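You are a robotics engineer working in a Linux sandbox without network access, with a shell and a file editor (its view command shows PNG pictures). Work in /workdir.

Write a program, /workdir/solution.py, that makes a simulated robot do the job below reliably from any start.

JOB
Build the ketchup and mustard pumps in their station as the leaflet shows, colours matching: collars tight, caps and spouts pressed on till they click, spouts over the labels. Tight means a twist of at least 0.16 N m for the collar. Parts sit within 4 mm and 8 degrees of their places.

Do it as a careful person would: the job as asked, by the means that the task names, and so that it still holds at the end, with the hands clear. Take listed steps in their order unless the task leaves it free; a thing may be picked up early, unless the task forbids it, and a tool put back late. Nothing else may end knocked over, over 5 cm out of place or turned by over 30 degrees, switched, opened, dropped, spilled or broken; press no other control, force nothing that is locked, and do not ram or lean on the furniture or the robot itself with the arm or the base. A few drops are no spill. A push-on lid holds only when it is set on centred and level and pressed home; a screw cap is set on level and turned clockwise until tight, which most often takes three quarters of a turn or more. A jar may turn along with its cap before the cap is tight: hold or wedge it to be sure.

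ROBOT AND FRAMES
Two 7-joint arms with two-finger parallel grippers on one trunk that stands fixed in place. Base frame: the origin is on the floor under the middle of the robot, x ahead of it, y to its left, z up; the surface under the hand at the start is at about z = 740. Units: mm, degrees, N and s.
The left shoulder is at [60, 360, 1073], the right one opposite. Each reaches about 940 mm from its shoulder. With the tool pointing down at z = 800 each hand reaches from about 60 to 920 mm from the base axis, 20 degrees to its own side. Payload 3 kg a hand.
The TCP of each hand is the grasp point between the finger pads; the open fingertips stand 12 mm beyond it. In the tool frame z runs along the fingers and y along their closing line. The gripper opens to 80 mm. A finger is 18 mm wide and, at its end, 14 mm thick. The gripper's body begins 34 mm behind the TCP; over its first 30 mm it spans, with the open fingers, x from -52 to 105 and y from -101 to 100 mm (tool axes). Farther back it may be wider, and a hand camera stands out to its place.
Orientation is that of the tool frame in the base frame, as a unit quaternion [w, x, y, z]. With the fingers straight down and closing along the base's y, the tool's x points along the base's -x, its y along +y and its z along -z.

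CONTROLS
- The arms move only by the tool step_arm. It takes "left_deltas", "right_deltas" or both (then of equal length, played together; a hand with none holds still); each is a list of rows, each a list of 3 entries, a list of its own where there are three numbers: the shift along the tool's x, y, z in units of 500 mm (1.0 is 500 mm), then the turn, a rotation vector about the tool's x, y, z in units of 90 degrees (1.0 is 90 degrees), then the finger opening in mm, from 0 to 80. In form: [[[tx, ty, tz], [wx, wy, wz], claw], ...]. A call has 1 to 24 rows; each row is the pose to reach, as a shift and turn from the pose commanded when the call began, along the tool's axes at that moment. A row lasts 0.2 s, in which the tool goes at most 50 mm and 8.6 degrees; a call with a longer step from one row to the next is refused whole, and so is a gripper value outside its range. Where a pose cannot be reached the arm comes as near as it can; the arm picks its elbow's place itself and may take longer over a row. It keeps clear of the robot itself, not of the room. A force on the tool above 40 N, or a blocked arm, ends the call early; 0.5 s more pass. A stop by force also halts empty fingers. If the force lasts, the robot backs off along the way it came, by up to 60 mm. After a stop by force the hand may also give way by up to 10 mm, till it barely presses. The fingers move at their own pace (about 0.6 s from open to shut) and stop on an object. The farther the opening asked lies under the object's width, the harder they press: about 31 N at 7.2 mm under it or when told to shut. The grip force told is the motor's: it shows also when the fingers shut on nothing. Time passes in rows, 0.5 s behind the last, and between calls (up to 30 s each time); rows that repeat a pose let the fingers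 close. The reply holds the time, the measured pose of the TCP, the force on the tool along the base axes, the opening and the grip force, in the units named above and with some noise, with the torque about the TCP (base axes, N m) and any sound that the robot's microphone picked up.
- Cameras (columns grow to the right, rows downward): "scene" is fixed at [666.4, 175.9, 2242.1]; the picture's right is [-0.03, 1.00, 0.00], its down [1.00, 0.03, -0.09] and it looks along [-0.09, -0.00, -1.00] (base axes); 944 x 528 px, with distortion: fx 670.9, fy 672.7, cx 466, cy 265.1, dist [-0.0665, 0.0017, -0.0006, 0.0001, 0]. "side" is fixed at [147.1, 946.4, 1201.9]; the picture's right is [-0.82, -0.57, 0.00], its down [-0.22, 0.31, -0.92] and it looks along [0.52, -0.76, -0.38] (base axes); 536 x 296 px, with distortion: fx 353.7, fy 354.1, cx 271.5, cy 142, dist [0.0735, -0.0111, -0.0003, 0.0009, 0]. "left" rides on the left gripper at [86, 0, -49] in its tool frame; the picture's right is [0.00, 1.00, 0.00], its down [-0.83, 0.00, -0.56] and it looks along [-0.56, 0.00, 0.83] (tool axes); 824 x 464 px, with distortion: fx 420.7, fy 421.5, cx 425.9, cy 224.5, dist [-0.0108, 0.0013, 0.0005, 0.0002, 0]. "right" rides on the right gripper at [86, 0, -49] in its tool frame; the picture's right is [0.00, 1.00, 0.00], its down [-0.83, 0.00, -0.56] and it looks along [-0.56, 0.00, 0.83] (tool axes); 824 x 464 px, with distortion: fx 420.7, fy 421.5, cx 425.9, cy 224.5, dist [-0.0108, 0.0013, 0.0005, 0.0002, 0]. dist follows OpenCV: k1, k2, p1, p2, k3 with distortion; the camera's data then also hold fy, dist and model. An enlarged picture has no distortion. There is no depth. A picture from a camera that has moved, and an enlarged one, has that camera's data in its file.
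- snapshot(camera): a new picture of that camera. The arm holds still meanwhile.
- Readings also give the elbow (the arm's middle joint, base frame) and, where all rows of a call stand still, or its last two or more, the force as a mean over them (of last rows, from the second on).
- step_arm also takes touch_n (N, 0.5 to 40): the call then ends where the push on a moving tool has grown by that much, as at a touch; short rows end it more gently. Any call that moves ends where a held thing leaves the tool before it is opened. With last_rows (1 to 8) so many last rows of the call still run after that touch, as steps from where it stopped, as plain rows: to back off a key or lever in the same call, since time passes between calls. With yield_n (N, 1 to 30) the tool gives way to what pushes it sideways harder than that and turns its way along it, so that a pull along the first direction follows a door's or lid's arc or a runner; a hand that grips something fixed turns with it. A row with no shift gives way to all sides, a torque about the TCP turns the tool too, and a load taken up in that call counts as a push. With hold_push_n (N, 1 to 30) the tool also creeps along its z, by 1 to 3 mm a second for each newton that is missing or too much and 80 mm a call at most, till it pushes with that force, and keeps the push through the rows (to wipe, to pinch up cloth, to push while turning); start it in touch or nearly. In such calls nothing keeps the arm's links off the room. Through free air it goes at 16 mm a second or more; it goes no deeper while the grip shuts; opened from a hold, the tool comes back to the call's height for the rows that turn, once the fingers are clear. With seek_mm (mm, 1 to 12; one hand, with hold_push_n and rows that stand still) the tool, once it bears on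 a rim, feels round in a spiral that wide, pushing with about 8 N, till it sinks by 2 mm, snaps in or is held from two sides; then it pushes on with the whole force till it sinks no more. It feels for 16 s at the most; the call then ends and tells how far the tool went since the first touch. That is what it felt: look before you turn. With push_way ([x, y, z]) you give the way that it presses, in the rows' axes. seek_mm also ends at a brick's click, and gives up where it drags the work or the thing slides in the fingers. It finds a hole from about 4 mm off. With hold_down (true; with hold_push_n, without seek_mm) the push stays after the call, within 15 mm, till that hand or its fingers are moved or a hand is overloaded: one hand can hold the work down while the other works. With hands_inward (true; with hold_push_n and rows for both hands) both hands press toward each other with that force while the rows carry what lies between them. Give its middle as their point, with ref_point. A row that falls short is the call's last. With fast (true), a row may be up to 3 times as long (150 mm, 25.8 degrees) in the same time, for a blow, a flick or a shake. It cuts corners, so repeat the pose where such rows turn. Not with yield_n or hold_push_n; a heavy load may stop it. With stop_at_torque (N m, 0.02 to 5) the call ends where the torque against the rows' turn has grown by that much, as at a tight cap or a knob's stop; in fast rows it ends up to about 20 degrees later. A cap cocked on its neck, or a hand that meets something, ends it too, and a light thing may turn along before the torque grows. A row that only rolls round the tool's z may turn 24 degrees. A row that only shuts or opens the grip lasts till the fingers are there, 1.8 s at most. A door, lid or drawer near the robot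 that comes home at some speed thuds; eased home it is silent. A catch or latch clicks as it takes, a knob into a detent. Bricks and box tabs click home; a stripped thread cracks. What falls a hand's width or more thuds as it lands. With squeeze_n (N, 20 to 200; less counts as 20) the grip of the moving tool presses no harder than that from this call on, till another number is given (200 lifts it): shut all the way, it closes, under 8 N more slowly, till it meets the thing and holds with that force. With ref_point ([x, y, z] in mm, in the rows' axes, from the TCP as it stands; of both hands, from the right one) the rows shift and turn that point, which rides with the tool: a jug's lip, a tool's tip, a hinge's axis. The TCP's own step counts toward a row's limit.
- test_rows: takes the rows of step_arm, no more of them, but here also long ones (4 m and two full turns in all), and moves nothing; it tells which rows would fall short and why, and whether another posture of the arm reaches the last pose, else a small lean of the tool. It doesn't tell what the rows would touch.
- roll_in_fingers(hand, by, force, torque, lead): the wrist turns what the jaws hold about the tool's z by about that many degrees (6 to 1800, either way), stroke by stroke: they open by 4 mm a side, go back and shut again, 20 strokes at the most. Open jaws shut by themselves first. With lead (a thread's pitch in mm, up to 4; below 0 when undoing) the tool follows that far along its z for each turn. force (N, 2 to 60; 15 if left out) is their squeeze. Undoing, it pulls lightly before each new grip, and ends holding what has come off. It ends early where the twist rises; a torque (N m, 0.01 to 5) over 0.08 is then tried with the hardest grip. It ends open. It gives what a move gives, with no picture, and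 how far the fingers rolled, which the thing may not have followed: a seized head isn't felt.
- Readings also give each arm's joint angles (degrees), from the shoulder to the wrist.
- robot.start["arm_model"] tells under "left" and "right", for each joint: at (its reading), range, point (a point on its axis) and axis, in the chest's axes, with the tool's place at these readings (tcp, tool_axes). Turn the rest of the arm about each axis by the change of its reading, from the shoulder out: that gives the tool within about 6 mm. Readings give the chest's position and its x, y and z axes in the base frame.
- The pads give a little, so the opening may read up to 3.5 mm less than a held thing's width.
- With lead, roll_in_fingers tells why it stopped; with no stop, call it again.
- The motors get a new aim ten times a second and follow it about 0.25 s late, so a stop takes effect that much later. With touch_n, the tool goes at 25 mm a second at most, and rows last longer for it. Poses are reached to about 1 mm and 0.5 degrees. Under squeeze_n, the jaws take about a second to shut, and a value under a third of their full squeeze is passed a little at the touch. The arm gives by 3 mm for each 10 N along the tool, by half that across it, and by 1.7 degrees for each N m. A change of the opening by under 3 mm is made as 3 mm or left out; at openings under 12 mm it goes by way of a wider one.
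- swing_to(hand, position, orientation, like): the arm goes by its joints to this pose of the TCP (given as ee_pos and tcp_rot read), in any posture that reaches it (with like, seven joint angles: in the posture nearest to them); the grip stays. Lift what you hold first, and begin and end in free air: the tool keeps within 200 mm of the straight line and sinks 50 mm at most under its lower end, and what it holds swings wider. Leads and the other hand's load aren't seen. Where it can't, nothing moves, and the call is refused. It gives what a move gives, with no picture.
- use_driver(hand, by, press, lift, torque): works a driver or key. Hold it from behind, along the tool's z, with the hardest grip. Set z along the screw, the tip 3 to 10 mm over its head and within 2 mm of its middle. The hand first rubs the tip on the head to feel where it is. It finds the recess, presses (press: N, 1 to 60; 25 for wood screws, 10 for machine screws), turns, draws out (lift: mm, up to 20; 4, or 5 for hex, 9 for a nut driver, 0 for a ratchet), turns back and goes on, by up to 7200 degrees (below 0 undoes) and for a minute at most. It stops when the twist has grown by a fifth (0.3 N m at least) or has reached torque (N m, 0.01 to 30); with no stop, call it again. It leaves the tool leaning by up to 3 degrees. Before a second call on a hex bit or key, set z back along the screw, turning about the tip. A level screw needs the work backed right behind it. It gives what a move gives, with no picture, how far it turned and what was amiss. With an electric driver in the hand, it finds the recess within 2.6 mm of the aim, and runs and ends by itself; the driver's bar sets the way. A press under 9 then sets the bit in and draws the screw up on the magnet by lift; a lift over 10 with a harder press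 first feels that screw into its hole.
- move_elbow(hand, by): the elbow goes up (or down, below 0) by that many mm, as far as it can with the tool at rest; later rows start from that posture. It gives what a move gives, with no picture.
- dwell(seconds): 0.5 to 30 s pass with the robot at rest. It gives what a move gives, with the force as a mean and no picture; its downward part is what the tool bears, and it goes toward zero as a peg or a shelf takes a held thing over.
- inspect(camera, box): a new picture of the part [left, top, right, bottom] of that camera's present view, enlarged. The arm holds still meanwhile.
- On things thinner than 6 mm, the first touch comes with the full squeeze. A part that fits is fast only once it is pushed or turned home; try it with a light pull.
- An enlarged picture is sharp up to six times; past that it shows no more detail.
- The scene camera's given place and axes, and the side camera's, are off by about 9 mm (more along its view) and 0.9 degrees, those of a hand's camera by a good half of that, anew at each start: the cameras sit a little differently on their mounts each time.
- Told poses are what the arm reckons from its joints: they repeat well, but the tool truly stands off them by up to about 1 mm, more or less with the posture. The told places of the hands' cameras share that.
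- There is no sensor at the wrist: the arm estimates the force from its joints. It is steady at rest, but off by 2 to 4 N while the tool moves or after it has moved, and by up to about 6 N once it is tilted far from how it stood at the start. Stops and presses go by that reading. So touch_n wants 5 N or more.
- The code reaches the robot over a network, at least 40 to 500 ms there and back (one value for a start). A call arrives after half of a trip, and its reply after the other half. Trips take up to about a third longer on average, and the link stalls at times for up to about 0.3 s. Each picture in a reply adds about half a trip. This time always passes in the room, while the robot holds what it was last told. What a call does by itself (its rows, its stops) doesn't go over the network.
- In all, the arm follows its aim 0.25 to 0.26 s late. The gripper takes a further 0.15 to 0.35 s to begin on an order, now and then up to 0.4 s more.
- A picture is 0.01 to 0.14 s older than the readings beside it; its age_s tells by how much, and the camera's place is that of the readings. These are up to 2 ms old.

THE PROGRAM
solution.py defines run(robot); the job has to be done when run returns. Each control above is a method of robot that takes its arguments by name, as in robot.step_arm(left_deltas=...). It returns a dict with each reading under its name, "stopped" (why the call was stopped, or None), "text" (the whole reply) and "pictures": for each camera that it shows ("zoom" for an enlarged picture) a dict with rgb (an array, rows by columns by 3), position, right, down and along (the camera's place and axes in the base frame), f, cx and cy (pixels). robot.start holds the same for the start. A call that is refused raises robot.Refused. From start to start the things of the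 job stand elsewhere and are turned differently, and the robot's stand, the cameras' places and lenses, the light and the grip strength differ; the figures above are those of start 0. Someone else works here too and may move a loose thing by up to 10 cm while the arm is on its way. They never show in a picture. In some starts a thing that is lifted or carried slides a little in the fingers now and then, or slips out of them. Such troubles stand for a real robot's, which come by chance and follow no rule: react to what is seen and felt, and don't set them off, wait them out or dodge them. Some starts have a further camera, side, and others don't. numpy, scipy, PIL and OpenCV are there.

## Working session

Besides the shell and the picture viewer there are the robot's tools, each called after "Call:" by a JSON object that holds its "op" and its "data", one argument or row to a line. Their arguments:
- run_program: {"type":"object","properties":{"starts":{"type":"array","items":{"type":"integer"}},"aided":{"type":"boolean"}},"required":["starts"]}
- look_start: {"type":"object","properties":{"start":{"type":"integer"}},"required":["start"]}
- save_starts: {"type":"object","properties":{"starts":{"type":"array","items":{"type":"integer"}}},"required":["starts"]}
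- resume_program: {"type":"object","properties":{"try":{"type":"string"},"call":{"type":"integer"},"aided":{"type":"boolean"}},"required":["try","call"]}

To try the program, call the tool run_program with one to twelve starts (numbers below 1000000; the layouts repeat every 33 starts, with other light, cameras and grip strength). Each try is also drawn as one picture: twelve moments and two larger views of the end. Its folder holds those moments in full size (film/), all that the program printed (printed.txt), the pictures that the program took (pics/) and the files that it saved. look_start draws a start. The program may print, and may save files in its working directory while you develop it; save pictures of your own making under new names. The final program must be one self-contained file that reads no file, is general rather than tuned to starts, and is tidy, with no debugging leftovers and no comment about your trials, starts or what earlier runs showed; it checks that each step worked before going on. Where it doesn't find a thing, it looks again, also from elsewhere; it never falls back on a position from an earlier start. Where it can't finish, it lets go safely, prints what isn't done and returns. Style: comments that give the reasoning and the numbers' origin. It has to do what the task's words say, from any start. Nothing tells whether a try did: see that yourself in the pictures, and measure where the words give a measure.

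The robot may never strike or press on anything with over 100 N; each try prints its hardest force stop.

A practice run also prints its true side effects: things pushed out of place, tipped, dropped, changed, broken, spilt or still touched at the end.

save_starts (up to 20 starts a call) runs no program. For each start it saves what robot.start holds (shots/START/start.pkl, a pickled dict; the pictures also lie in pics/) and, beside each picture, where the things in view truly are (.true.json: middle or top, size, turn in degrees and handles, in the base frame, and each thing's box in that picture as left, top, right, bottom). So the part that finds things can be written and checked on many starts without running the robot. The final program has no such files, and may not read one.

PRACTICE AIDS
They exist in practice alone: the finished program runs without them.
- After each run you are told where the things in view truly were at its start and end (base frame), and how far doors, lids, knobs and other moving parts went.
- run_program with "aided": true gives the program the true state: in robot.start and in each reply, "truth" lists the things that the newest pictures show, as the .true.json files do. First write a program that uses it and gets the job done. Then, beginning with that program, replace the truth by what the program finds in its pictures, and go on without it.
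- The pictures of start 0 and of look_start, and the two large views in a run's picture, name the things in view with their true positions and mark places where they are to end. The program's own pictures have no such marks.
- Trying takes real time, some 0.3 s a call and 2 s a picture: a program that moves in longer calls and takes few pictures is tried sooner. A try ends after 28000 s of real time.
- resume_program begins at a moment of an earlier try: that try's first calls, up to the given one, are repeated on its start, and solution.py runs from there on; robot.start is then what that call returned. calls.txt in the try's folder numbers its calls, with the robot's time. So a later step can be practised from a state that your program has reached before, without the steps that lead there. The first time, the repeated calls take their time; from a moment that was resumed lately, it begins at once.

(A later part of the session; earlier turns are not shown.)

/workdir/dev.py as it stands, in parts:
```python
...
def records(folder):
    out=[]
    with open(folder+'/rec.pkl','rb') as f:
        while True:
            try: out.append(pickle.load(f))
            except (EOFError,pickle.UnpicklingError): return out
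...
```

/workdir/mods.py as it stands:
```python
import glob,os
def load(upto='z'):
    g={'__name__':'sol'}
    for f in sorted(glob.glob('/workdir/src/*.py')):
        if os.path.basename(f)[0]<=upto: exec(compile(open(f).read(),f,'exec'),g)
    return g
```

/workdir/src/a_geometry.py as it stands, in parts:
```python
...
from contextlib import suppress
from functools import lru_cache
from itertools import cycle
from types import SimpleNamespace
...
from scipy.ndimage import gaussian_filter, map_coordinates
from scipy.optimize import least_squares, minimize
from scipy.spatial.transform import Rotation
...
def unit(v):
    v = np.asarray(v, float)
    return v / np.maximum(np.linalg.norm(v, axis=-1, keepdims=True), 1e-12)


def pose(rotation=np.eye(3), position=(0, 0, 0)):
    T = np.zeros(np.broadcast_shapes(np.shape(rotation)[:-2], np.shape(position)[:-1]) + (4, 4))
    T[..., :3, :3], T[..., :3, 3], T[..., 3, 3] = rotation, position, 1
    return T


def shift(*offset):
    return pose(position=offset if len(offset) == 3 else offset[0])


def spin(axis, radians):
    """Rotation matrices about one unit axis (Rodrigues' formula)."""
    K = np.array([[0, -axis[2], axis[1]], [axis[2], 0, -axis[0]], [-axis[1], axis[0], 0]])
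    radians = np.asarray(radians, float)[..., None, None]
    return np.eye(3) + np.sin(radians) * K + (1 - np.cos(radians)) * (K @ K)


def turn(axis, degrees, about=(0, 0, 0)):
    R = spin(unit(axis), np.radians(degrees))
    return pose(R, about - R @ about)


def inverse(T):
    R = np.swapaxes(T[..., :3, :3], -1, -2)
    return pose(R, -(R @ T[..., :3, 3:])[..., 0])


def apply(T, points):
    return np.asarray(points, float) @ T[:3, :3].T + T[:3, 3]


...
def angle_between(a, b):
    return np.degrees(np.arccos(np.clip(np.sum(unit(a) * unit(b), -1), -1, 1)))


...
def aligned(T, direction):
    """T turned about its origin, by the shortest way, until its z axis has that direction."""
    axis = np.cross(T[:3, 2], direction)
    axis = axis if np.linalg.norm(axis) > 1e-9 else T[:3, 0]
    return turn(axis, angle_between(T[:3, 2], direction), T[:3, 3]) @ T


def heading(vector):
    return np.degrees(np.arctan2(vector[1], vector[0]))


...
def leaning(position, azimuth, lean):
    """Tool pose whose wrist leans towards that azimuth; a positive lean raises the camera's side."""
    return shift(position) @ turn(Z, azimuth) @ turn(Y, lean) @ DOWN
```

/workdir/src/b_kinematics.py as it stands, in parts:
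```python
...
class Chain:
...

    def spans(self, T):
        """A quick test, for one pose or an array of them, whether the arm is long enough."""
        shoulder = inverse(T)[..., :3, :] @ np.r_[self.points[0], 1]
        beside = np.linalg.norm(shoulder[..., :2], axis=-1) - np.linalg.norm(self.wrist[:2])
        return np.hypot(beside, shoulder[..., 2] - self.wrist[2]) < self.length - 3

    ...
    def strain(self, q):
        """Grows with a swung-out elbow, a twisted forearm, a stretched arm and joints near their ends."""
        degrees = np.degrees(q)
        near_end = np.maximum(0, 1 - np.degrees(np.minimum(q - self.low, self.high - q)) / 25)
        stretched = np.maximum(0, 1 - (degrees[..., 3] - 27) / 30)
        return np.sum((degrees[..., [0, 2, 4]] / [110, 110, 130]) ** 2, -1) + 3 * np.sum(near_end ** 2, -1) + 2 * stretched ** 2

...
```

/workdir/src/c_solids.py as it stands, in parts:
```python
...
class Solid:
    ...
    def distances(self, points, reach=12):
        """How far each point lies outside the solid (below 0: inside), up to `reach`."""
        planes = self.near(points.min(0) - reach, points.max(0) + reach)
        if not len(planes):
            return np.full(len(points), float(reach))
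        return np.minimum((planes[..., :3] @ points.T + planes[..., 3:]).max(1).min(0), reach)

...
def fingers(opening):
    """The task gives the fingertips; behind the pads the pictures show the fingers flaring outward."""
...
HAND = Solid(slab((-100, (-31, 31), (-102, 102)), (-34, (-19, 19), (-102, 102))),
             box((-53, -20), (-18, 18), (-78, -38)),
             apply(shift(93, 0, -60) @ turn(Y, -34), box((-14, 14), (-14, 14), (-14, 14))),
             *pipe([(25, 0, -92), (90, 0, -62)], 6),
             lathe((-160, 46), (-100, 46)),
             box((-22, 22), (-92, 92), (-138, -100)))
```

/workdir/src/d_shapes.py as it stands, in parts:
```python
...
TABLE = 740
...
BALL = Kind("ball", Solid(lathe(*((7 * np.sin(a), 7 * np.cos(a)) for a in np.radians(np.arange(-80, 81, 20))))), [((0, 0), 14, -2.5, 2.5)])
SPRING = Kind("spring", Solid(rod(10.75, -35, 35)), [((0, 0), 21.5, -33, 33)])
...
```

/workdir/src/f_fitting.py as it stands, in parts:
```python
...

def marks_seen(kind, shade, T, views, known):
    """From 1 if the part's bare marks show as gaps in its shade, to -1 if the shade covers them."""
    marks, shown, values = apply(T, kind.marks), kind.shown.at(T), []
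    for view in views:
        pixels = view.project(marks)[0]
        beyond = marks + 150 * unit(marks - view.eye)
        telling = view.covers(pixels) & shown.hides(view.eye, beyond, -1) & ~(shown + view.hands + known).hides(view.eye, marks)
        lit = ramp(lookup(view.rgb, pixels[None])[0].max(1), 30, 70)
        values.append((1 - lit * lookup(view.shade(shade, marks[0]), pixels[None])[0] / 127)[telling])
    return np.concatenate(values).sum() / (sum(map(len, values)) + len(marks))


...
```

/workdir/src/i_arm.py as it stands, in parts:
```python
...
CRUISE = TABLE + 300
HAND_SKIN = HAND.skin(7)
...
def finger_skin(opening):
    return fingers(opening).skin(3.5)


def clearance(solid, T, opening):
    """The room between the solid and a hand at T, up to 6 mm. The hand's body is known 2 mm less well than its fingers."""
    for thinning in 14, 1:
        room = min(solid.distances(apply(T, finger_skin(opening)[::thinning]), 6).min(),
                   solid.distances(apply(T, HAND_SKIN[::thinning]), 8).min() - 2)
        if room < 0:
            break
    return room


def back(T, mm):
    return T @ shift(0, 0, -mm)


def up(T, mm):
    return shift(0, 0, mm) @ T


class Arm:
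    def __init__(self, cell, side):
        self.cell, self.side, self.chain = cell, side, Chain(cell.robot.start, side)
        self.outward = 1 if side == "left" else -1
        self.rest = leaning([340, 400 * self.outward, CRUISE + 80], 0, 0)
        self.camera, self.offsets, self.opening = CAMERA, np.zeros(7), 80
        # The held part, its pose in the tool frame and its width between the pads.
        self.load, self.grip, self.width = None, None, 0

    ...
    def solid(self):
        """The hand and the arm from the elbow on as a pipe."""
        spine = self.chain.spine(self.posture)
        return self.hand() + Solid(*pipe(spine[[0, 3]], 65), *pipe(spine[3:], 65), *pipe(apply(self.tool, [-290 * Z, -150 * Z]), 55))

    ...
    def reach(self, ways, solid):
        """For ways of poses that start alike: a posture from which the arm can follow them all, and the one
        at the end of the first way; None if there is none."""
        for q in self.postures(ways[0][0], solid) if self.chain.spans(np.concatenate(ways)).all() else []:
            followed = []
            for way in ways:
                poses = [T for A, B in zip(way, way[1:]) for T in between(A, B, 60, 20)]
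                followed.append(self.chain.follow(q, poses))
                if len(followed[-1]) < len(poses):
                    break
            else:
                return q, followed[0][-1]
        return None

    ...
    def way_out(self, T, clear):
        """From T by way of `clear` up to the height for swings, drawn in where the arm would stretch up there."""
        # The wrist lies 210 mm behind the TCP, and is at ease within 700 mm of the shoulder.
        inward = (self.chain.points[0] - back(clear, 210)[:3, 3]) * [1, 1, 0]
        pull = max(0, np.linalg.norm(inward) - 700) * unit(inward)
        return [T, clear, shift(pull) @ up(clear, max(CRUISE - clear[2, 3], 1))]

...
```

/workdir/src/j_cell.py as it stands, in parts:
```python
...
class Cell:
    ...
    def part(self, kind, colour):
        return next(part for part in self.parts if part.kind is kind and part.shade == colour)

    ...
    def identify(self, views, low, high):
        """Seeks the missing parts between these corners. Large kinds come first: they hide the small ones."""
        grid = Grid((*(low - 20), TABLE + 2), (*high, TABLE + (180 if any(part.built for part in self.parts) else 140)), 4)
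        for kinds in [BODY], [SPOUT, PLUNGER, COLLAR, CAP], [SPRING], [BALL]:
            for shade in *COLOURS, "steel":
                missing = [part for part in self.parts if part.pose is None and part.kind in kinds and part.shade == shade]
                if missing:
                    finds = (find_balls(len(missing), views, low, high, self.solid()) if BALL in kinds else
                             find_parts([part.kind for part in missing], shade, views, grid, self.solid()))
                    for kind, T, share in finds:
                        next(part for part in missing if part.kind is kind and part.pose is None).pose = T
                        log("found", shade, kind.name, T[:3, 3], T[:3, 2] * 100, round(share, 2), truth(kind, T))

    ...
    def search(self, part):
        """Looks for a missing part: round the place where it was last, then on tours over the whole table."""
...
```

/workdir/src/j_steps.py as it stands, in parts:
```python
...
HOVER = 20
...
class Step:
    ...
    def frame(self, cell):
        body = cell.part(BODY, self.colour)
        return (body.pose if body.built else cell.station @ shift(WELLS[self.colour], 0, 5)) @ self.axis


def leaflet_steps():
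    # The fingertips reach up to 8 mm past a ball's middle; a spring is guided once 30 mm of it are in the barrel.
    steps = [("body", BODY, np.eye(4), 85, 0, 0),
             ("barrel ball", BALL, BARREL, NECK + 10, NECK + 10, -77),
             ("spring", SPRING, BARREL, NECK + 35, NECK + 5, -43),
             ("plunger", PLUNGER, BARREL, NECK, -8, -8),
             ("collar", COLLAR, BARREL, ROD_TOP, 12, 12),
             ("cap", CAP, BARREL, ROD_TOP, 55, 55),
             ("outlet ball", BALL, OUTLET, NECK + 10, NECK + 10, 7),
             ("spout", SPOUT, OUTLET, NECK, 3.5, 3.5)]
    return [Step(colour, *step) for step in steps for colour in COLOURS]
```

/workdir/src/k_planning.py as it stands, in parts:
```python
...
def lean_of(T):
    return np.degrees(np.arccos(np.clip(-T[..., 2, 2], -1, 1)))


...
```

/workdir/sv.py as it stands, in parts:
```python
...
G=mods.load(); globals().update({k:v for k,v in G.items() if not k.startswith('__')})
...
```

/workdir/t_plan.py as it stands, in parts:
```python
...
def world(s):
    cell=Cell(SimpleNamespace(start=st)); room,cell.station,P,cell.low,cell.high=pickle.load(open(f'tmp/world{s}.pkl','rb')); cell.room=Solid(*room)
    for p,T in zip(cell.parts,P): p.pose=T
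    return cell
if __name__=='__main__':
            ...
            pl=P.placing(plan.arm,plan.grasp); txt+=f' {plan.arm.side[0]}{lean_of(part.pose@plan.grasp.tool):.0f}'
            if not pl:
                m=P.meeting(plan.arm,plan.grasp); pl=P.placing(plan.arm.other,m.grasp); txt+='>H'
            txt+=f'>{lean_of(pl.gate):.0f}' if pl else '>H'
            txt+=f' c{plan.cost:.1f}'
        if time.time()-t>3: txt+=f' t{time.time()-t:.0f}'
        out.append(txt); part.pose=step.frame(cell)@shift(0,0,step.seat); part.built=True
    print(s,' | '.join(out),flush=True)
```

View /workdir/tmp/a.png

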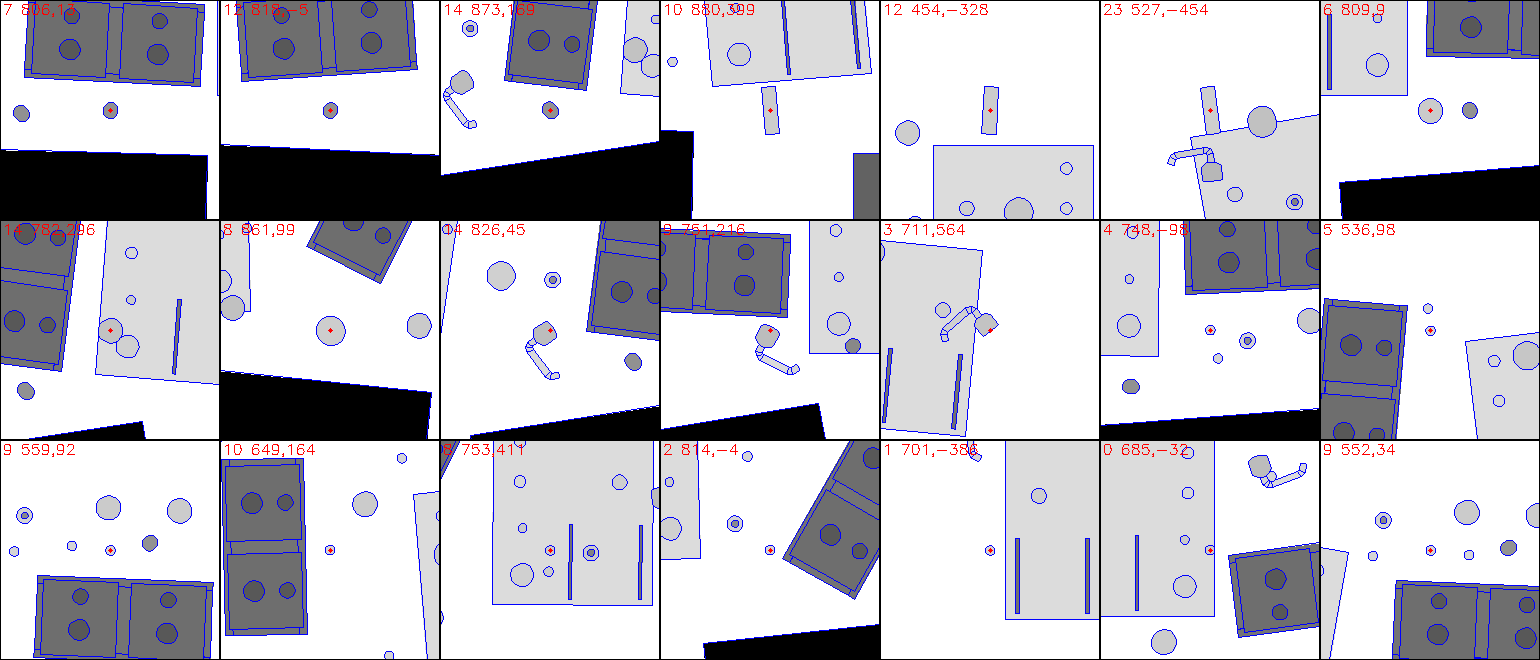

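```bash
cd /workdir && cat > tmp/p4.py <<'EOF'
import sys; sys.path.insert(0,'/workdir')
from t_plan import *
from scipy.optimize import differential_evolution
C=[(7,806,13),(12,818,-5),(14,873,169),(10,880,399),(6,809,9),(14,782,296),(8,861,99),(14,826,45),(9,751,216),(3,711,564),(4,748,-98),(5,536,98),(9,559,92),(10,649,164),(8,753,411),(2,814,-4),(1,701,-386),(0,685,-32),(9,552,34)]
rng=np.random.default_rng(0)
for s,x,y in C[int(sys.argv[1])::2]:
    cell=world(s); part=min((p for p in cell.parts if p.pose is not None),key=lambda p:np.hypot(*(p.pose[:2,3]-(x,y)))); k=part.kind
    for step in leaflet_steps():
        if step.kind is k: break
        c=[p for p in cell.parts if p.kind is step.kind and not p.built and p.shade in(step.colour,'steel') and p.pose is not None]
        if c:
            p=max(c,key=lambda p:p.pose[1,3]*(1 if step.colour=='red' else -1)); p.pose=step.frame(cell)@shift(0,0,step.seat); p.built=True
    S=cell.solid(part); at,w,lo,hi=k.grips[0]; line=np.arange(lo,hi+.1,.5)[:,None]*Z; out=[]
    for side in (0,25):
        def T_(v): return part.pose@turn(Z,v[0])@leaning((v[3],0,v[2]),0,v[1])@turn(X,v[4]) if k is not BALL else shift(part.pose[:3,3])@leaning((0,0,0),v[0],v[1])@turn(X,v[4])@shift(-v[3],0,-v[2])
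        def f(v):
            T=T_(v); xx,_,z=apply(inverse(T)@part.pose,line).T; n=((abs(xx)<=8)&(z>=-7)&(z<=10)).sum()
            pen=max(0,11-n) if k is not BALL else 0
            sh=[apply(inverse(T),a.chain.points[0]) for a in cell.arms]; over=min(np.hypot(np.hypot(*q[:2])-88,q[2]+207) for q in sh)-715
            pts=[min(S.distances(apply(B,G['finger_skin'](w+8)[::3]),8).min()+(2 if B is T else 0),S.distances(apply(B,HAND_SKIN[::3]),10).min()-2) for B in (T,back(T,30),up(T,40))]
            return -min(pts)+pen+max(0,over)*.5
        r=differential_evolution(f,[(-180,180),(-180,180) if part.pose[2,2]<.8 else (-75,75),(lo-6,hi+6) if k is not BALL else (5,8),(-6,6),(-side-.01,side)],popsize=14,maxiter=45,seed=0,polish=False,tol=0)
        out.append(f'room {-r.fun:.1f} {r.x.round()} lean {lean_of(T_(r.x)):.0f}')
    print(s,k.name,x,y,*out,flush=True)
EOF
python tmp/p4.py 0 > tmp/o1 & cd /workdir; python tmp/p4.py 1 > tmp/o2; wait; cat tmp/o1 tmp/o2
```

```text
7 spring 806 13 room 8.0 [-61. 177. -38.   6.  -0.] lean 5 room 8.0 [ -57. -177.  -39.    5.   23.] lean 23
14 spring 873 169 room -0.9 [-153.    5.   37.    6.   -0.] lean 8 room -0.4 [-139.    4.   38.    6.   -5.] lean 8
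6 cap 809 9 room 8.0 [168.  18.  22.   0.  -0.] lean 15 room 8.0 [-163.   18.   23.   -4.   -1.] lean 15
8 collar 861 99 room 8.0 [-137.   20.   23.    1.   -0.] lean 17 room 8.0 [-146.   22.   23.   -4.    5.] lean 20
9 spout 751 216 room 1.8 [152. -96.  -0.  -6.  -0.] lean 32 room -1.4 [-21.  98.  21.   6.   5.] lean 21
4 ball 748 -98 room 4.3 [141. -15.   8.   6.  -0.] lean 15 room 4.3 [141. -16.   8.   6.  -0.] lean 16
9 ball 559 92 room 2.3 [ 22. -30.   8.   2.  -0.] lean 30 room 2.2 [ 22. -30.   8.   3.  -0.] lean 30
8 ball 753 411 room 3.7 [-69.  36.   8.  -6.  -0.] lean 36 room 3.6 [-69.  37.   8.  -6.   0.] lean 37
1 ball 701 -386 room 4.6 [-82.   9.   8.  -6.  -0.] lean 9 room 4.5 [-92.  10.   8.  -6.  -0.] lean 10
9 ball 552 34 room 4.1 [ 18. -23.   8.   6.  -0.] lean 23 room 4.1 [ 30. -23.   8.   6.   0.] lean 23
12 spring 818 -5 room 3.1 [-136.   11.   39.   -4.   -0.] lean 12 room 5.5 [-100.   22.   39.   -3.   10.] lean 24
10 spring 880 399 room 5.6 [170.  97.  -7.   6.  -0.] lean 6 room 5.5 [ -5. -97.  -6.  -6.   4.] lean 6
14 cap 782 296 room 7.4 [123.  25.  23.  -4.  -0.] lean 26 room 8.0 [124.  24.  24.  -3.   5.] lean 25
14 spout 826 45 room 7.5 [ 22. 109.  -6.   6.  -0.] lean 20 room 8.0 [ -7. 122.   7.   6.  17.] lean 14
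3 spout 711 564 room 4.4 [-174.  -52.    2.   -6.   -0.] lean 39 room 4.4 [-175.  -82.   23.   -6.   -4.] lean 12
5 ball 536 98 room 4.0 [139.  45.   8.  -6.  -0.] lean 45 room 3.6 [-85. -30.   8.   6.  -1.] lean 30
10 ball 649 164 room 4.1 [103.  45.   8.  -6.  -0.] lean 45 room 4.0 [96. 45.  8. -6.  0.] lean 45
2 ball 814 -4 room 0.3 [-104.   34.    6.   -6.   -0.] lean 34 room 0.3 [-105.   34.    7.   -6.    1.] lean 34
0 ball 685 -32 room 4.2 [-78.  21.   8.  -6.  -0.] lean 21 room 4.2 [-144.   36.    8.   -4.  -20.] lean 40
```

```bash
cd /workdir && cat > src/k_planning.py <<'EOF'
# ----------------------------------------------------------------------------------------------
# Planning: by which hand and grasp a part is taken, handed over and put in.
# Costs have no unit: 1 is a clear drawback, such as a lean of 55 degrees.
# ----------------------------------------------------------------------------------------------

# The fingers open this much wider than a part to take it, and to let it go.
TAKING, LETTING = 9, 7
# The hand looks at a part from these distances on its way in.
FAR_LOOK, NEAR_LOOK = 130, 55
HAND_OVER_COST = 6


class Plan(SimpleNamespace):
    """The outcome of a search."""


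def cheapest(trials):
    """Best-first search. A trial is a first cost and a generator, which yields a further cost after each of
    its ever dearer checks (infinite if that fails), and last its plan. Each check passed earns a head start,
    so that the search doesn't weigh all that is nearly as good."""
    heap = [(cost, k, cost, trial) for k, (cost, trial) in enumerate(trials) if cost < np.inf]
    heapq.heapify(heap)
    while heap:
        rank, k, cost, trial = heapq.heappop(heap)
        outcome = next(trial)
        if isinstance(outcome, Plan):
            outcome.cost = cost
            return outcome
        if outcome < np.inf:
            heapq.heappush(heap, (rank + outcome - 0.06, k, cost + outcome, trial))
    return None


def crowding(solid, poses, opening, least=0.8):
    """The cost of a hand's poses that come within 5 mm of the solid; infinite under the least room."""
    room = 5
    for T in poses:
        room = min(room, clearance(solid, T, opening))
        if room < least:
            return np.inf
    return 2 * (1 - room / 5) ** 2


def lean_of(T):
    return np.degrees(np.arccos(np.clip(-T[..., 2, 2], -1, 1)))


def awkwardness(arm, T, failures):
    """The costs of tool poses that lean, turn the camera from the robot, lie far over or have failed before."""
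    cost = (lean_of(T) / 55) ** 2 + 0.05 * (1 + T[..., 0, 0]) + np.maximum(0, 50 - arm.outward * T[..., 1, 3]) / 400
    for failed in failures:
        cost = cost + 2 * (np.abs(T - failed) / [0.6, 0.6, 0.6, 30] < 1).all((-1, -2))
    return np.where(arm.chain.spans(T), cost, np.inf)


def reaching(arm, ways, solid):
    """The cost of the posture for these ways, and the posture at the first way's end."""
    postures = arm.reach(ways, solid)
    return (np.inf, None) if postures is None else (max(0, arm.chain.strain(postures[0]) - 0.8) / 2, postures[1])


class Grasp:
    """A tool pose in a part's frame. On a round part, the grasps of a family differ only by their azimuth."""

    def __init__(self, kind, tool, width, cost=0.0, family=None):
        self.kind, self.tool, self.width, self.cost, self.family = kind, tool, width, cost, family or self

    @cached_property
    def fit_cost(self):
        """Whether the hand comes in and shuts without touching the part elsewhere."""
        if self.family is not self:
            return self.family.fit_cost
        if clearance(self.kind.solid, self.tool, self.width + 3) < 0.3:
            return np.inf
        return crowding(self.kind.solid, (back(self.tool, mm) for mm in (0, 15, 35)), self.width + TAKING) / 2


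def grasp_across(kind, grip, azimuth, lean, height, x, z):
    """The grasp across a round place that has its axis' point of that height at (x, z) on the pads."""
    at, width, low, high = grip
    tool = leaning((*at, height), azimuth, lean) @ shift(-x, 0, -z)
    # The pads span 8 mm to either side, and from 7 mm behind the TCP to 10 mm beyond it. A long line of
    # contact through their middle holds best, and near the part's middle.
    x, _, z = apply(inverse(tool), np.linspace((*at, low), (*at, high), int(high - low) + 1)).T
    touching = np.sum((np.abs(x) <= 8) & (z >= -7) & (z <= 10))
    return Grasp(kind, tool, width, max(0, 1 - touching / 15) + np.hypot(x, z / 2).min() / 12 + abs(height - kind.middle[2]) / 150)


@lru_cache(None)
def grasps(kind):
    """An even choice of the kind's grasps, and their tool poses as one array."""
    found = []
    for grip in kind.grips:
        at, _, low, high = grip
        turns = [turn(Z, azimuth, (*at, 0)) for azimuth in range(15, 360, 15)]
        for height in np.linspace(low + 2.5, high - 2.5, int(np.sqrt(high - low - 4))):
            for lean in range(-60, 61, 6) if kind is BALL else range(-180, 180, 15):
                for x, z in (0, 0), (0, 4), (0, 7.5), (-5.5, 7.5), (5.5, 7.5):
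                    first = grasp_across(kind, grip, 0, lean, height, x, z)
                    found += [first] + [Grasp(kind, T @ first.tool, first.width, first.cost, first if kind.round else None) for T in turns]
    return found, np.array([grasp.tool for grasp in found])


def way_in(T):
    """Poses on the way to a grasp and away from it with the part."""
    return [*(back(T, mm) for mm in (15, 35, 60, 95, FAR_LOOK)), *(up(T, mm) for mm in (25, 60, 110))]


class Planner:
    """Plans for one part and one step, with the things as they stand now."""

    def __init__(self, cell, part, step):
        self.cell, self.part, self.step, self.kind = cell, part, step, part.kind
        self.solid, self.goal = cell.solid(part), step.frame(cell) @ shift(0, 0, step.release)
        self.placings, self.meetings = {}, {}

    def upright(self, tool):
        """The grasp as it counts for putting the part in: a spring goes in with the longer end down."""
        return turn(X, 180) @ tool if self.kind is SPRING and tool[2, 3] < 0 else tool

    def choices(self, grasp):
        """The tool poses, in the frame of the part's place, that come to the same for the part."""
        tools = [self.upright(grasp.tool)]
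        if self.kind is BALL:
            tools = [leaning((0, 0, 0), 0, lean) @ shift(-inverse(grasp.tool)[:3, 3]) for lean in (0, -15, 15, -30, 30)]
        return np.concatenate([pose(spin(Z, np.radians(range(0, 360, 15) if self.kind.round else [0]))) @ tool for tool in tools])

    def least_placing_cost(self, grasp):
        return 0 if self.kind is BALL else min((lean_of(self.upright(grasp.tool)) / 55) ** 2, HAND_OVER_COST)

    def placing(self, arm, grasp):
        """How this hand can put the part in, if it can: the tool's pose in the place's frame, and the way there."""
        def trial(tool):
            T, opening, fall = self.goal @ tool, grasp.width + LETTING, self.step.entry + HOVER - self.step.release
            yield crowding(self.solid, [T], opening)
            yield crowding(self.solid, [*(up(T, mm) for mm in np.arange(15, fall + 30, 20)), *(back(T, mm) for mm in (15, 40, 80))], opening)
            cost, posture = reaching(arm, ways := [arm.way_out(T, up(T, fall)), arm.way_out(T, back(T, NEAR_LOOK))], self.solid)
            yield cost
            yield Plan(tool=tool, gate=ways[0][-1], posture=posture)

        if (arm, grasp.family) not in self.placings:
            tools = self.choices(grasp)
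            costs = np.where(lean_of(tools) < 100, awkwardness(arm, self.goal @ tools, self.part.failures), np.inf)
            self.placings[arm, grasp.family] = cheapest(zip(costs, map(trial, tools)))
        return self.placings[arm, grasp.family]

    def picking(self):
        """The hand and grasp for the part where it lies; best such that the same hand can put it in."""
        def trial(arm, grasp, T, least):
            opening = grasp.width + TAKING
            # The ground's height is well known: it is enough to miss it.
            yield np.inf if clearance(self.solid, T, opening) < least else crowding(self.solid, [up(T, 4)], opening, least) + grasp.fit_cost
            placing = self.placing(arm, grasp)
            yield min(placing.cost if placing else np.inf, HAND_OVER_COST) - self.least_placing_cost(grasp)
            yield crowding(self.solid, way_in(T), opening, least)
            cost, posture = reaching(arm, ways := [arm.way_out(T, back(T, FAR_LOOK)), arm.way_out(T, up(T, 110))], self.solid)
            yield cost
            yield 0 if placing or self.meeting(arm, grasp, self.placeable) else HAND_OVER_COST
            yield Plan(arm=arm, grasp=grasp, gate=ways[0][-1], posture=posture, least=least)

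        def among(choice, tools, least):
            # Most grasps fail plainly, with the hand from below or a fingertip in the table.
            tools = self.part.pose @ tools
            tips = tools[:, 2, 3] + 12 * tools[:, 2, 2] - 9 * np.abs(tools[:, 2, 0]) - 23 * np.abs(tools[:, 2, 1])
            possible = np.flatnonzero((lean_of(tools) < 80) & (tips > TABLE + least))
            return cheapest((cost + choice[k].cost + self.least_placing_cost(choice[k]), trial(arm, choice[k], tools[k], least))
                            for arm in self.cell.arms for k, cost in zip(possible, awkwardness(arm, tools[possible], self.part.failures)))

        # In a tight corner the 2 mm that clearance() keeps round the hand's body are given up: it comes in by touch.
        return among(*grasps(self.kind), 0.8) or among(*self.roomiest_grasps(), -2)

    def roomiest_grasps(self):
        """Grasps between those of the even choice that leave the hand the most room."""
        def shortage(numbers, grip, arm):
            grasp = grasp_across(self.kind, grip, *numbers)
            T, opening = self.part.pose @ grasp.tool, grasp.width + TAKING
            room = min(clearance(self.solid, P, opening, (3,)) for P in (T, back(T, 30), up(T, 40)))
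            fingertips = self.solid.distances(apply(T, finger_skin(opening))).min()
            return (max(0, 1 - fingertips) + max(0, 1 - clearance(self.kind.solid, grasp.tool, opening, (3,))) - room
                    + max(0, arm.chain.overreach(T)) / 2)

        found = []
        for arm, grip in product(self.cell.arms, self.kind.grips):
            bounds = [(-180, 180), (-180, 180), (grip[2] + 2.5, grip[3] - 2.499), (-6, 6), (0, 8)]
            best = differential_evolution(shortage, bounds, args=(grip, arm), popsize=12, maxiter=50, tol=0, polish=False, seed=len(self.part.failures))
            found += [grasp_across(self.kind, grip, *numbers) for numbers in best.population]
        return found, np.array([grasp.tool for grasp in found])

    @cached_property
    def placeable(self):
        """The grasps with which the hand has room at the part's place."""
        @lru_cache(None)
        def has_room(family):
            return any(clearance(self.solid, self.goal @ tool, family.width + LETTING) > 0.8 for tool in self.choices(family)[::2]) and family.fit_cost < np.inf

        return [grasp for grasp in grasps(self.kind)[0] if self.least_placing_cost(grasp) < 1 and has_room(grasp.family)]

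    def handing_over(self, giver, held):
        """A hand-over after which the part can be put in, or else handed back to be put in."""
        return self.meeting(giver, held, self.placeable) or self.meeting(giver, held, grasps(self.kind)[0])

    def meeting(self, giver, held, choice):
        """The other hand's grasp out of this choice, and where it takes the part over."""
        def trial(grasp):
            yield crowding(hand, (back(grasp.tool, mm) for mm in (0, 15, 35, 70)), grasp.width + TAKING)
            yield grasp.fit_cost
            yield crowding((HAND + fingers(grasp.width)).at(grasp.tool), (back(held.tool, mm) for mm in (15, 35, 70)), held.width + LETTING)
            sequel = self.placing(giver.other, grasp) if choice is self.placeable else self.meeting(giver.other, grasp, self.placeable)
            yield sequel.cost if sequel else np.inf
            place = self.meeting_place(giver, held, grasp)
            yield 0 if place else np.inf
            yield Plan(**vars(place), grasp=grasp)

        hand = (HAND + fingers(held.width) + fingers(held.width + LETTING)).at(held.tool)
        # The wrists are too thick to meet at less than 70 degrees.
        return cheapest((grasp.cost, trial(grasp)) for grasp in choice if grasp.tool[:3, 2] @ held.tool[:3, 2] < 0.34)

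    def meeting_place(self, giver, held, grasp):
        """A pose of the part in which both hands come from their own sides, and from above or behind."""
        def trial(T):
            given, taken = T @ held.tool, T @ grasp.tool
            yield crowding(self.solid, [up(given, -30), up(taken, -30)], 80)
            cost, giving = reaching(giver, [[given, given], [given, back(given, FAR_LOOK)]], self.solid)
            yield cost
            cost, taking = reaching(giver.other, [[taken, back(taken, FAR_LOOK)]], self.solid)
            yield cost
            yield Plan(pose=T, giving=giving, taking=taking)

        across = unit(grasp.tool[:3, 2] - held.tool[:3, 2]) * giver.outward
        ahead = unit(grasp.tool[:3, 2] + held.tool[:3, 2] + 0.01 * held.tool[:3, 0])
        frame = pose(Rotation.from_matrix(np.array([np.cross(across, ahead), across, ahead]).T).as_matrix(), held.tool[:3, 3])
        return cheapest((abs(pitch - 150) / 100 + abs(yaw) / 60 + abs(roll) / 60,
                         trial(shift(620, 0, CRUISE) @ turn(Z, yaw) @ turn(X, roll) @ turn(Y, pitch) @ inverse(frame)))
                        for pitch, yaw, roll in product((90, 120, 150, 180), (0, -30, 30), (0, -25, 25)))
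EOF
python - <<'EOF'
p='src/a_geometry.py'; t=open(p).read()
t=t.replace("import lru_cache","import cached_property, lru_cache").replace("import cycle","import cycle, product").replace("import least_squares, minimize","import differential_evolution, least_squares, minimize")
t=t.replace('''def inverse(T):''','''def back(T, mm):
    return T @ shift(0, 0, -mm)


def up(T, mm):
    return shift(0, 0, mm) @ T


def inverse(T):''')
open(p,'w').write(t)
p='src/i_arm.py'; t=open(p).read()
i=t.index('def back('); j=t.index('class Arm'); t=t[:i]+t[j:]
t=t.replace("def clearance(solid, T, opening):","def clearance(solid, T, opening, thinnings=(14, 1)):").replace("for thinning in 14, 1:","for thinning in thinnings:").replace("        if room < 0:\n","        if room < -2:\n")
t=t.replace("if self.chain.spans(np.concatenate(ways)).all() else","if self.chain.overreach(np.concatenate(ways)).max() < 0 else")
open(p,'w').write(t)
p='src/b_kinematics.py'; t=open(p).read()
t=t.replace('''    def spans(self, T):
        """A quick test, for one pose or an array of them, whether the arm is long enough."""''','''    def overreach(self, T):
        """By how much the arm is too short for a pose, or for each of an array of them."""''').replace("self.wrist[2]) < self.length - 3","self.wrist[2]) - (self.length - 3)")
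open(p,'w').write(t)
p='src/k_planning.py'; t=open(p).read()
t=t.replace("np.where(arm.chain.spans(T), cost","np.where(arm.chain.overreach(T) < 0, cost").replace("self.placings, self.meetings = {}, {}","self.placings = {}")
t=t.replace("max(0, arm.chain.overreach(T)) / 2","max(0, arm.chain.overreach(T) + 1) / 2")
open(p,'w').write(t)
p='src/f_fitting.py'; t=open(p).read()
t=t.replace('''def marks_seen(''','''def rested(kind, T, doubt):
    """A fitted pose as the part can rest: upright if it leans by no more than the doubt, and not in the table."""
    if angle_between(T[:3, 2], Z * np.sign(T[2, 2])) < doubt:
        T = aligned(T @ shift(kind.middle), Z * np.sign(T[2, 2])) @ shift(-kind.middle)
    return up(T, max(0, TABLE - apply(T, kind.skin)[:, 2].min()))


def marks_seen(''')
open(p,'w').write(t)
p='src/j_cell.py'; t=open(p).read()
t=t.replace("                        next(part for part in missing if part.kind is kind and part.pose is None).pose = T\n","""                        # A round part is spun till its x is level: so is then a grasp of azimuth 0 or 90.
                        T = T @ turn(Z, heading(T[2]) + 90) if kind.round else T
                        next(part for part in missing if part.kind is kind and part.pose is None).pose = rested(kind, T, 8)
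""")
open(p,'w').write(t)
p='src/j_steps.py'; t=open(p).read()
t=t.replace("ROD_TOP, 12, 12)","ROD_TOP, 16, 12)")
open(p,'w').write(t)
t=open('t_plan.py').read()
t=t.replace("p.pose=T\n","p.pose=None if T is None else rested(p.kind,T@turn(Z,heading(T[2])+90) if p.kind.round else T,8)\n")
i=t.index("            if not pl:"); j=t.index("            txt+=f' c")
t=t[:i]+'''            a,g=plan.arm,plan.grasp; txt+='!'*(plan.least<0)
            while not pl:
                m=P.handing_over(a,g); txt+='>H' if m else '>STUCK'
                if not m: break
                a,g=a.other,m.grasp; pl=P.placing(a,g)
            txt+=f'>{lean_of(pl.gate):.0f}' if pl else ''
'''+t[j:]
t=t.replace("out.append(txt);","out+=[txt]*(plan is None or plan.cost>2.5 or time.time()-t>3);")
open('t_plan.py','w').write(t)
EOF
timeout 570 python t_plan.py 0 1 2 3 4 5 6 7 8 9 > tmp/o1 & cd /workdir; timeout 570 python t_plan.py 10 11 12 13 14 16 17 22 23 > tmp/o2; wait; cat tmp/o1 tmp/o2
```

```text
Traceback (most recent call last):
  File "/workdir/t_plan.py", line 26, in <module>
    out+=[txt]*(plan is None or plan.cost>2.5 or time.time()-t>3); part.pose=step.frame(cell)@shift(0,0,step.seat); part.built=True
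         ~~~~~^^~~~~~~~~~~~~~~~~~~~~~~~~~~~~~~~~~~~~~~~~~~~~~~~~~
TypeError: can't multiply sequence by non-int of type 'numpy.bool'
Traceback (most recent call last):
  File "/workdir/t_plan.py", line 26, in <module>
    out+=[txt]*(plan is None or plan.cost>2.5 or time.time()-t>3); part.pose=step.frame(cell)@shift(0,0,step.seat); part.built=True
         ~~~~~^^~~~~~~~~~~~~~~~~~~~~~~~~~~~~~~~~~~~~~~~~~~~~~~~~~
TypeError: can't multiply sequence by non-int of type 'numpy.bool'
```

```bash
cd /workdir && sed -i 's/out+=\[txt\]\*(plan/out+=[txt]*bool(plan/' t_plan.py && (timeout 1500 python t_plan.py 0 1 2 3 4 5 6 7 8 9 > tmp/o1 2>&1 & timeout 1500 python t_plan.py 10 11 12 13 14 16 17 22 23 > tmp/o2 2>&1 & ) ; grep -n "def " exp2.py | head -30; grep -rh "seek\|felt\|hold_push" runs/0[12]*/printed.txt 2>/dev/null | cut -c1-250 | sort | uniq | head; python - <<'EOF'
import dev,glob
r=dev.records('runs/025_start11'); print(r[1][2]['text'][:900]); print(r[3][2].keys(), r[3][2].get('truth',[None])[0]); print(r[1][2]['left_tcp_rot'],r[1][2]['left_ee_pos'])
EOF
```

```text
7:    def __init__(s,robot):
10:    def go(s,h,T,then=()):
16:    def watch(s,tag,h='right',names=('collar','pump body','sauce station','plunger','plunger cap','spout','valve ball'),near=(660,140,60),box=(340,180,510,276)):
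time: 2.6
left_ee_pos: [516.4, 211.5, 1105.2]
left_tcp_rot: [-0.001, 0.001, 1.0, 0.001]
left_force: [-0.8, 0.9, 0.5]
left_ft_torque: [-0.37, 0.0, 0.11]
left_finger_gap: 80.0
left_finger_force: 0.0
left_joint angles: [11.0, -13.1, 6.5, 127.9, 1.6, 65.1, 16.7]
left_elbow: [66.0, 349.0, 1398.9]
right_ee_pos: [339.6, -400.1, 1120.1]
right_tcp_rot: [0.003, -0.002, 1.0, -0.001]
right_force: [-0.9, 0.6, -1.1]
right_ft_torque: [-0.06, 0.06, 0.01]
right_finger_gap: 80.0
right_finger_force: 0.1
right_joint angles: [-3.3, -52.4, -3.8, 155.1, -3.2, 76.9, -5.1]
right_elbow: [-140.0, -354.0, 1330.9]
chest position: [0.0, 0.1, 1073.0]
chest axes: [[1.0, -0.0002, 0.0], [0.0002, 1.0, 0.0], [0.0, 0.0, 1.0]]
dict_keys(['stopped', 'text', 'time', 'left_ee_pos', 'left_tcp_rot', 'left_force', 'left_mean force', 'left_ft_torque', 'left_finger_gap', 'left_finger_force', 'left_joint angles', 'left_elbow', 'right_ee_pos', 'right_tcp_rot', 'right_force', 'right_mean force', 'right_ft_torque', 'right_finger_gap', 'right_finger_force', 'right_joint angles', 'right_elbow', 'chest position', 'chest axes', 'pictures']) None
[-0.001, 0.001, 1.0, 0.001] [516.4, 211.5, 1105.2]
```

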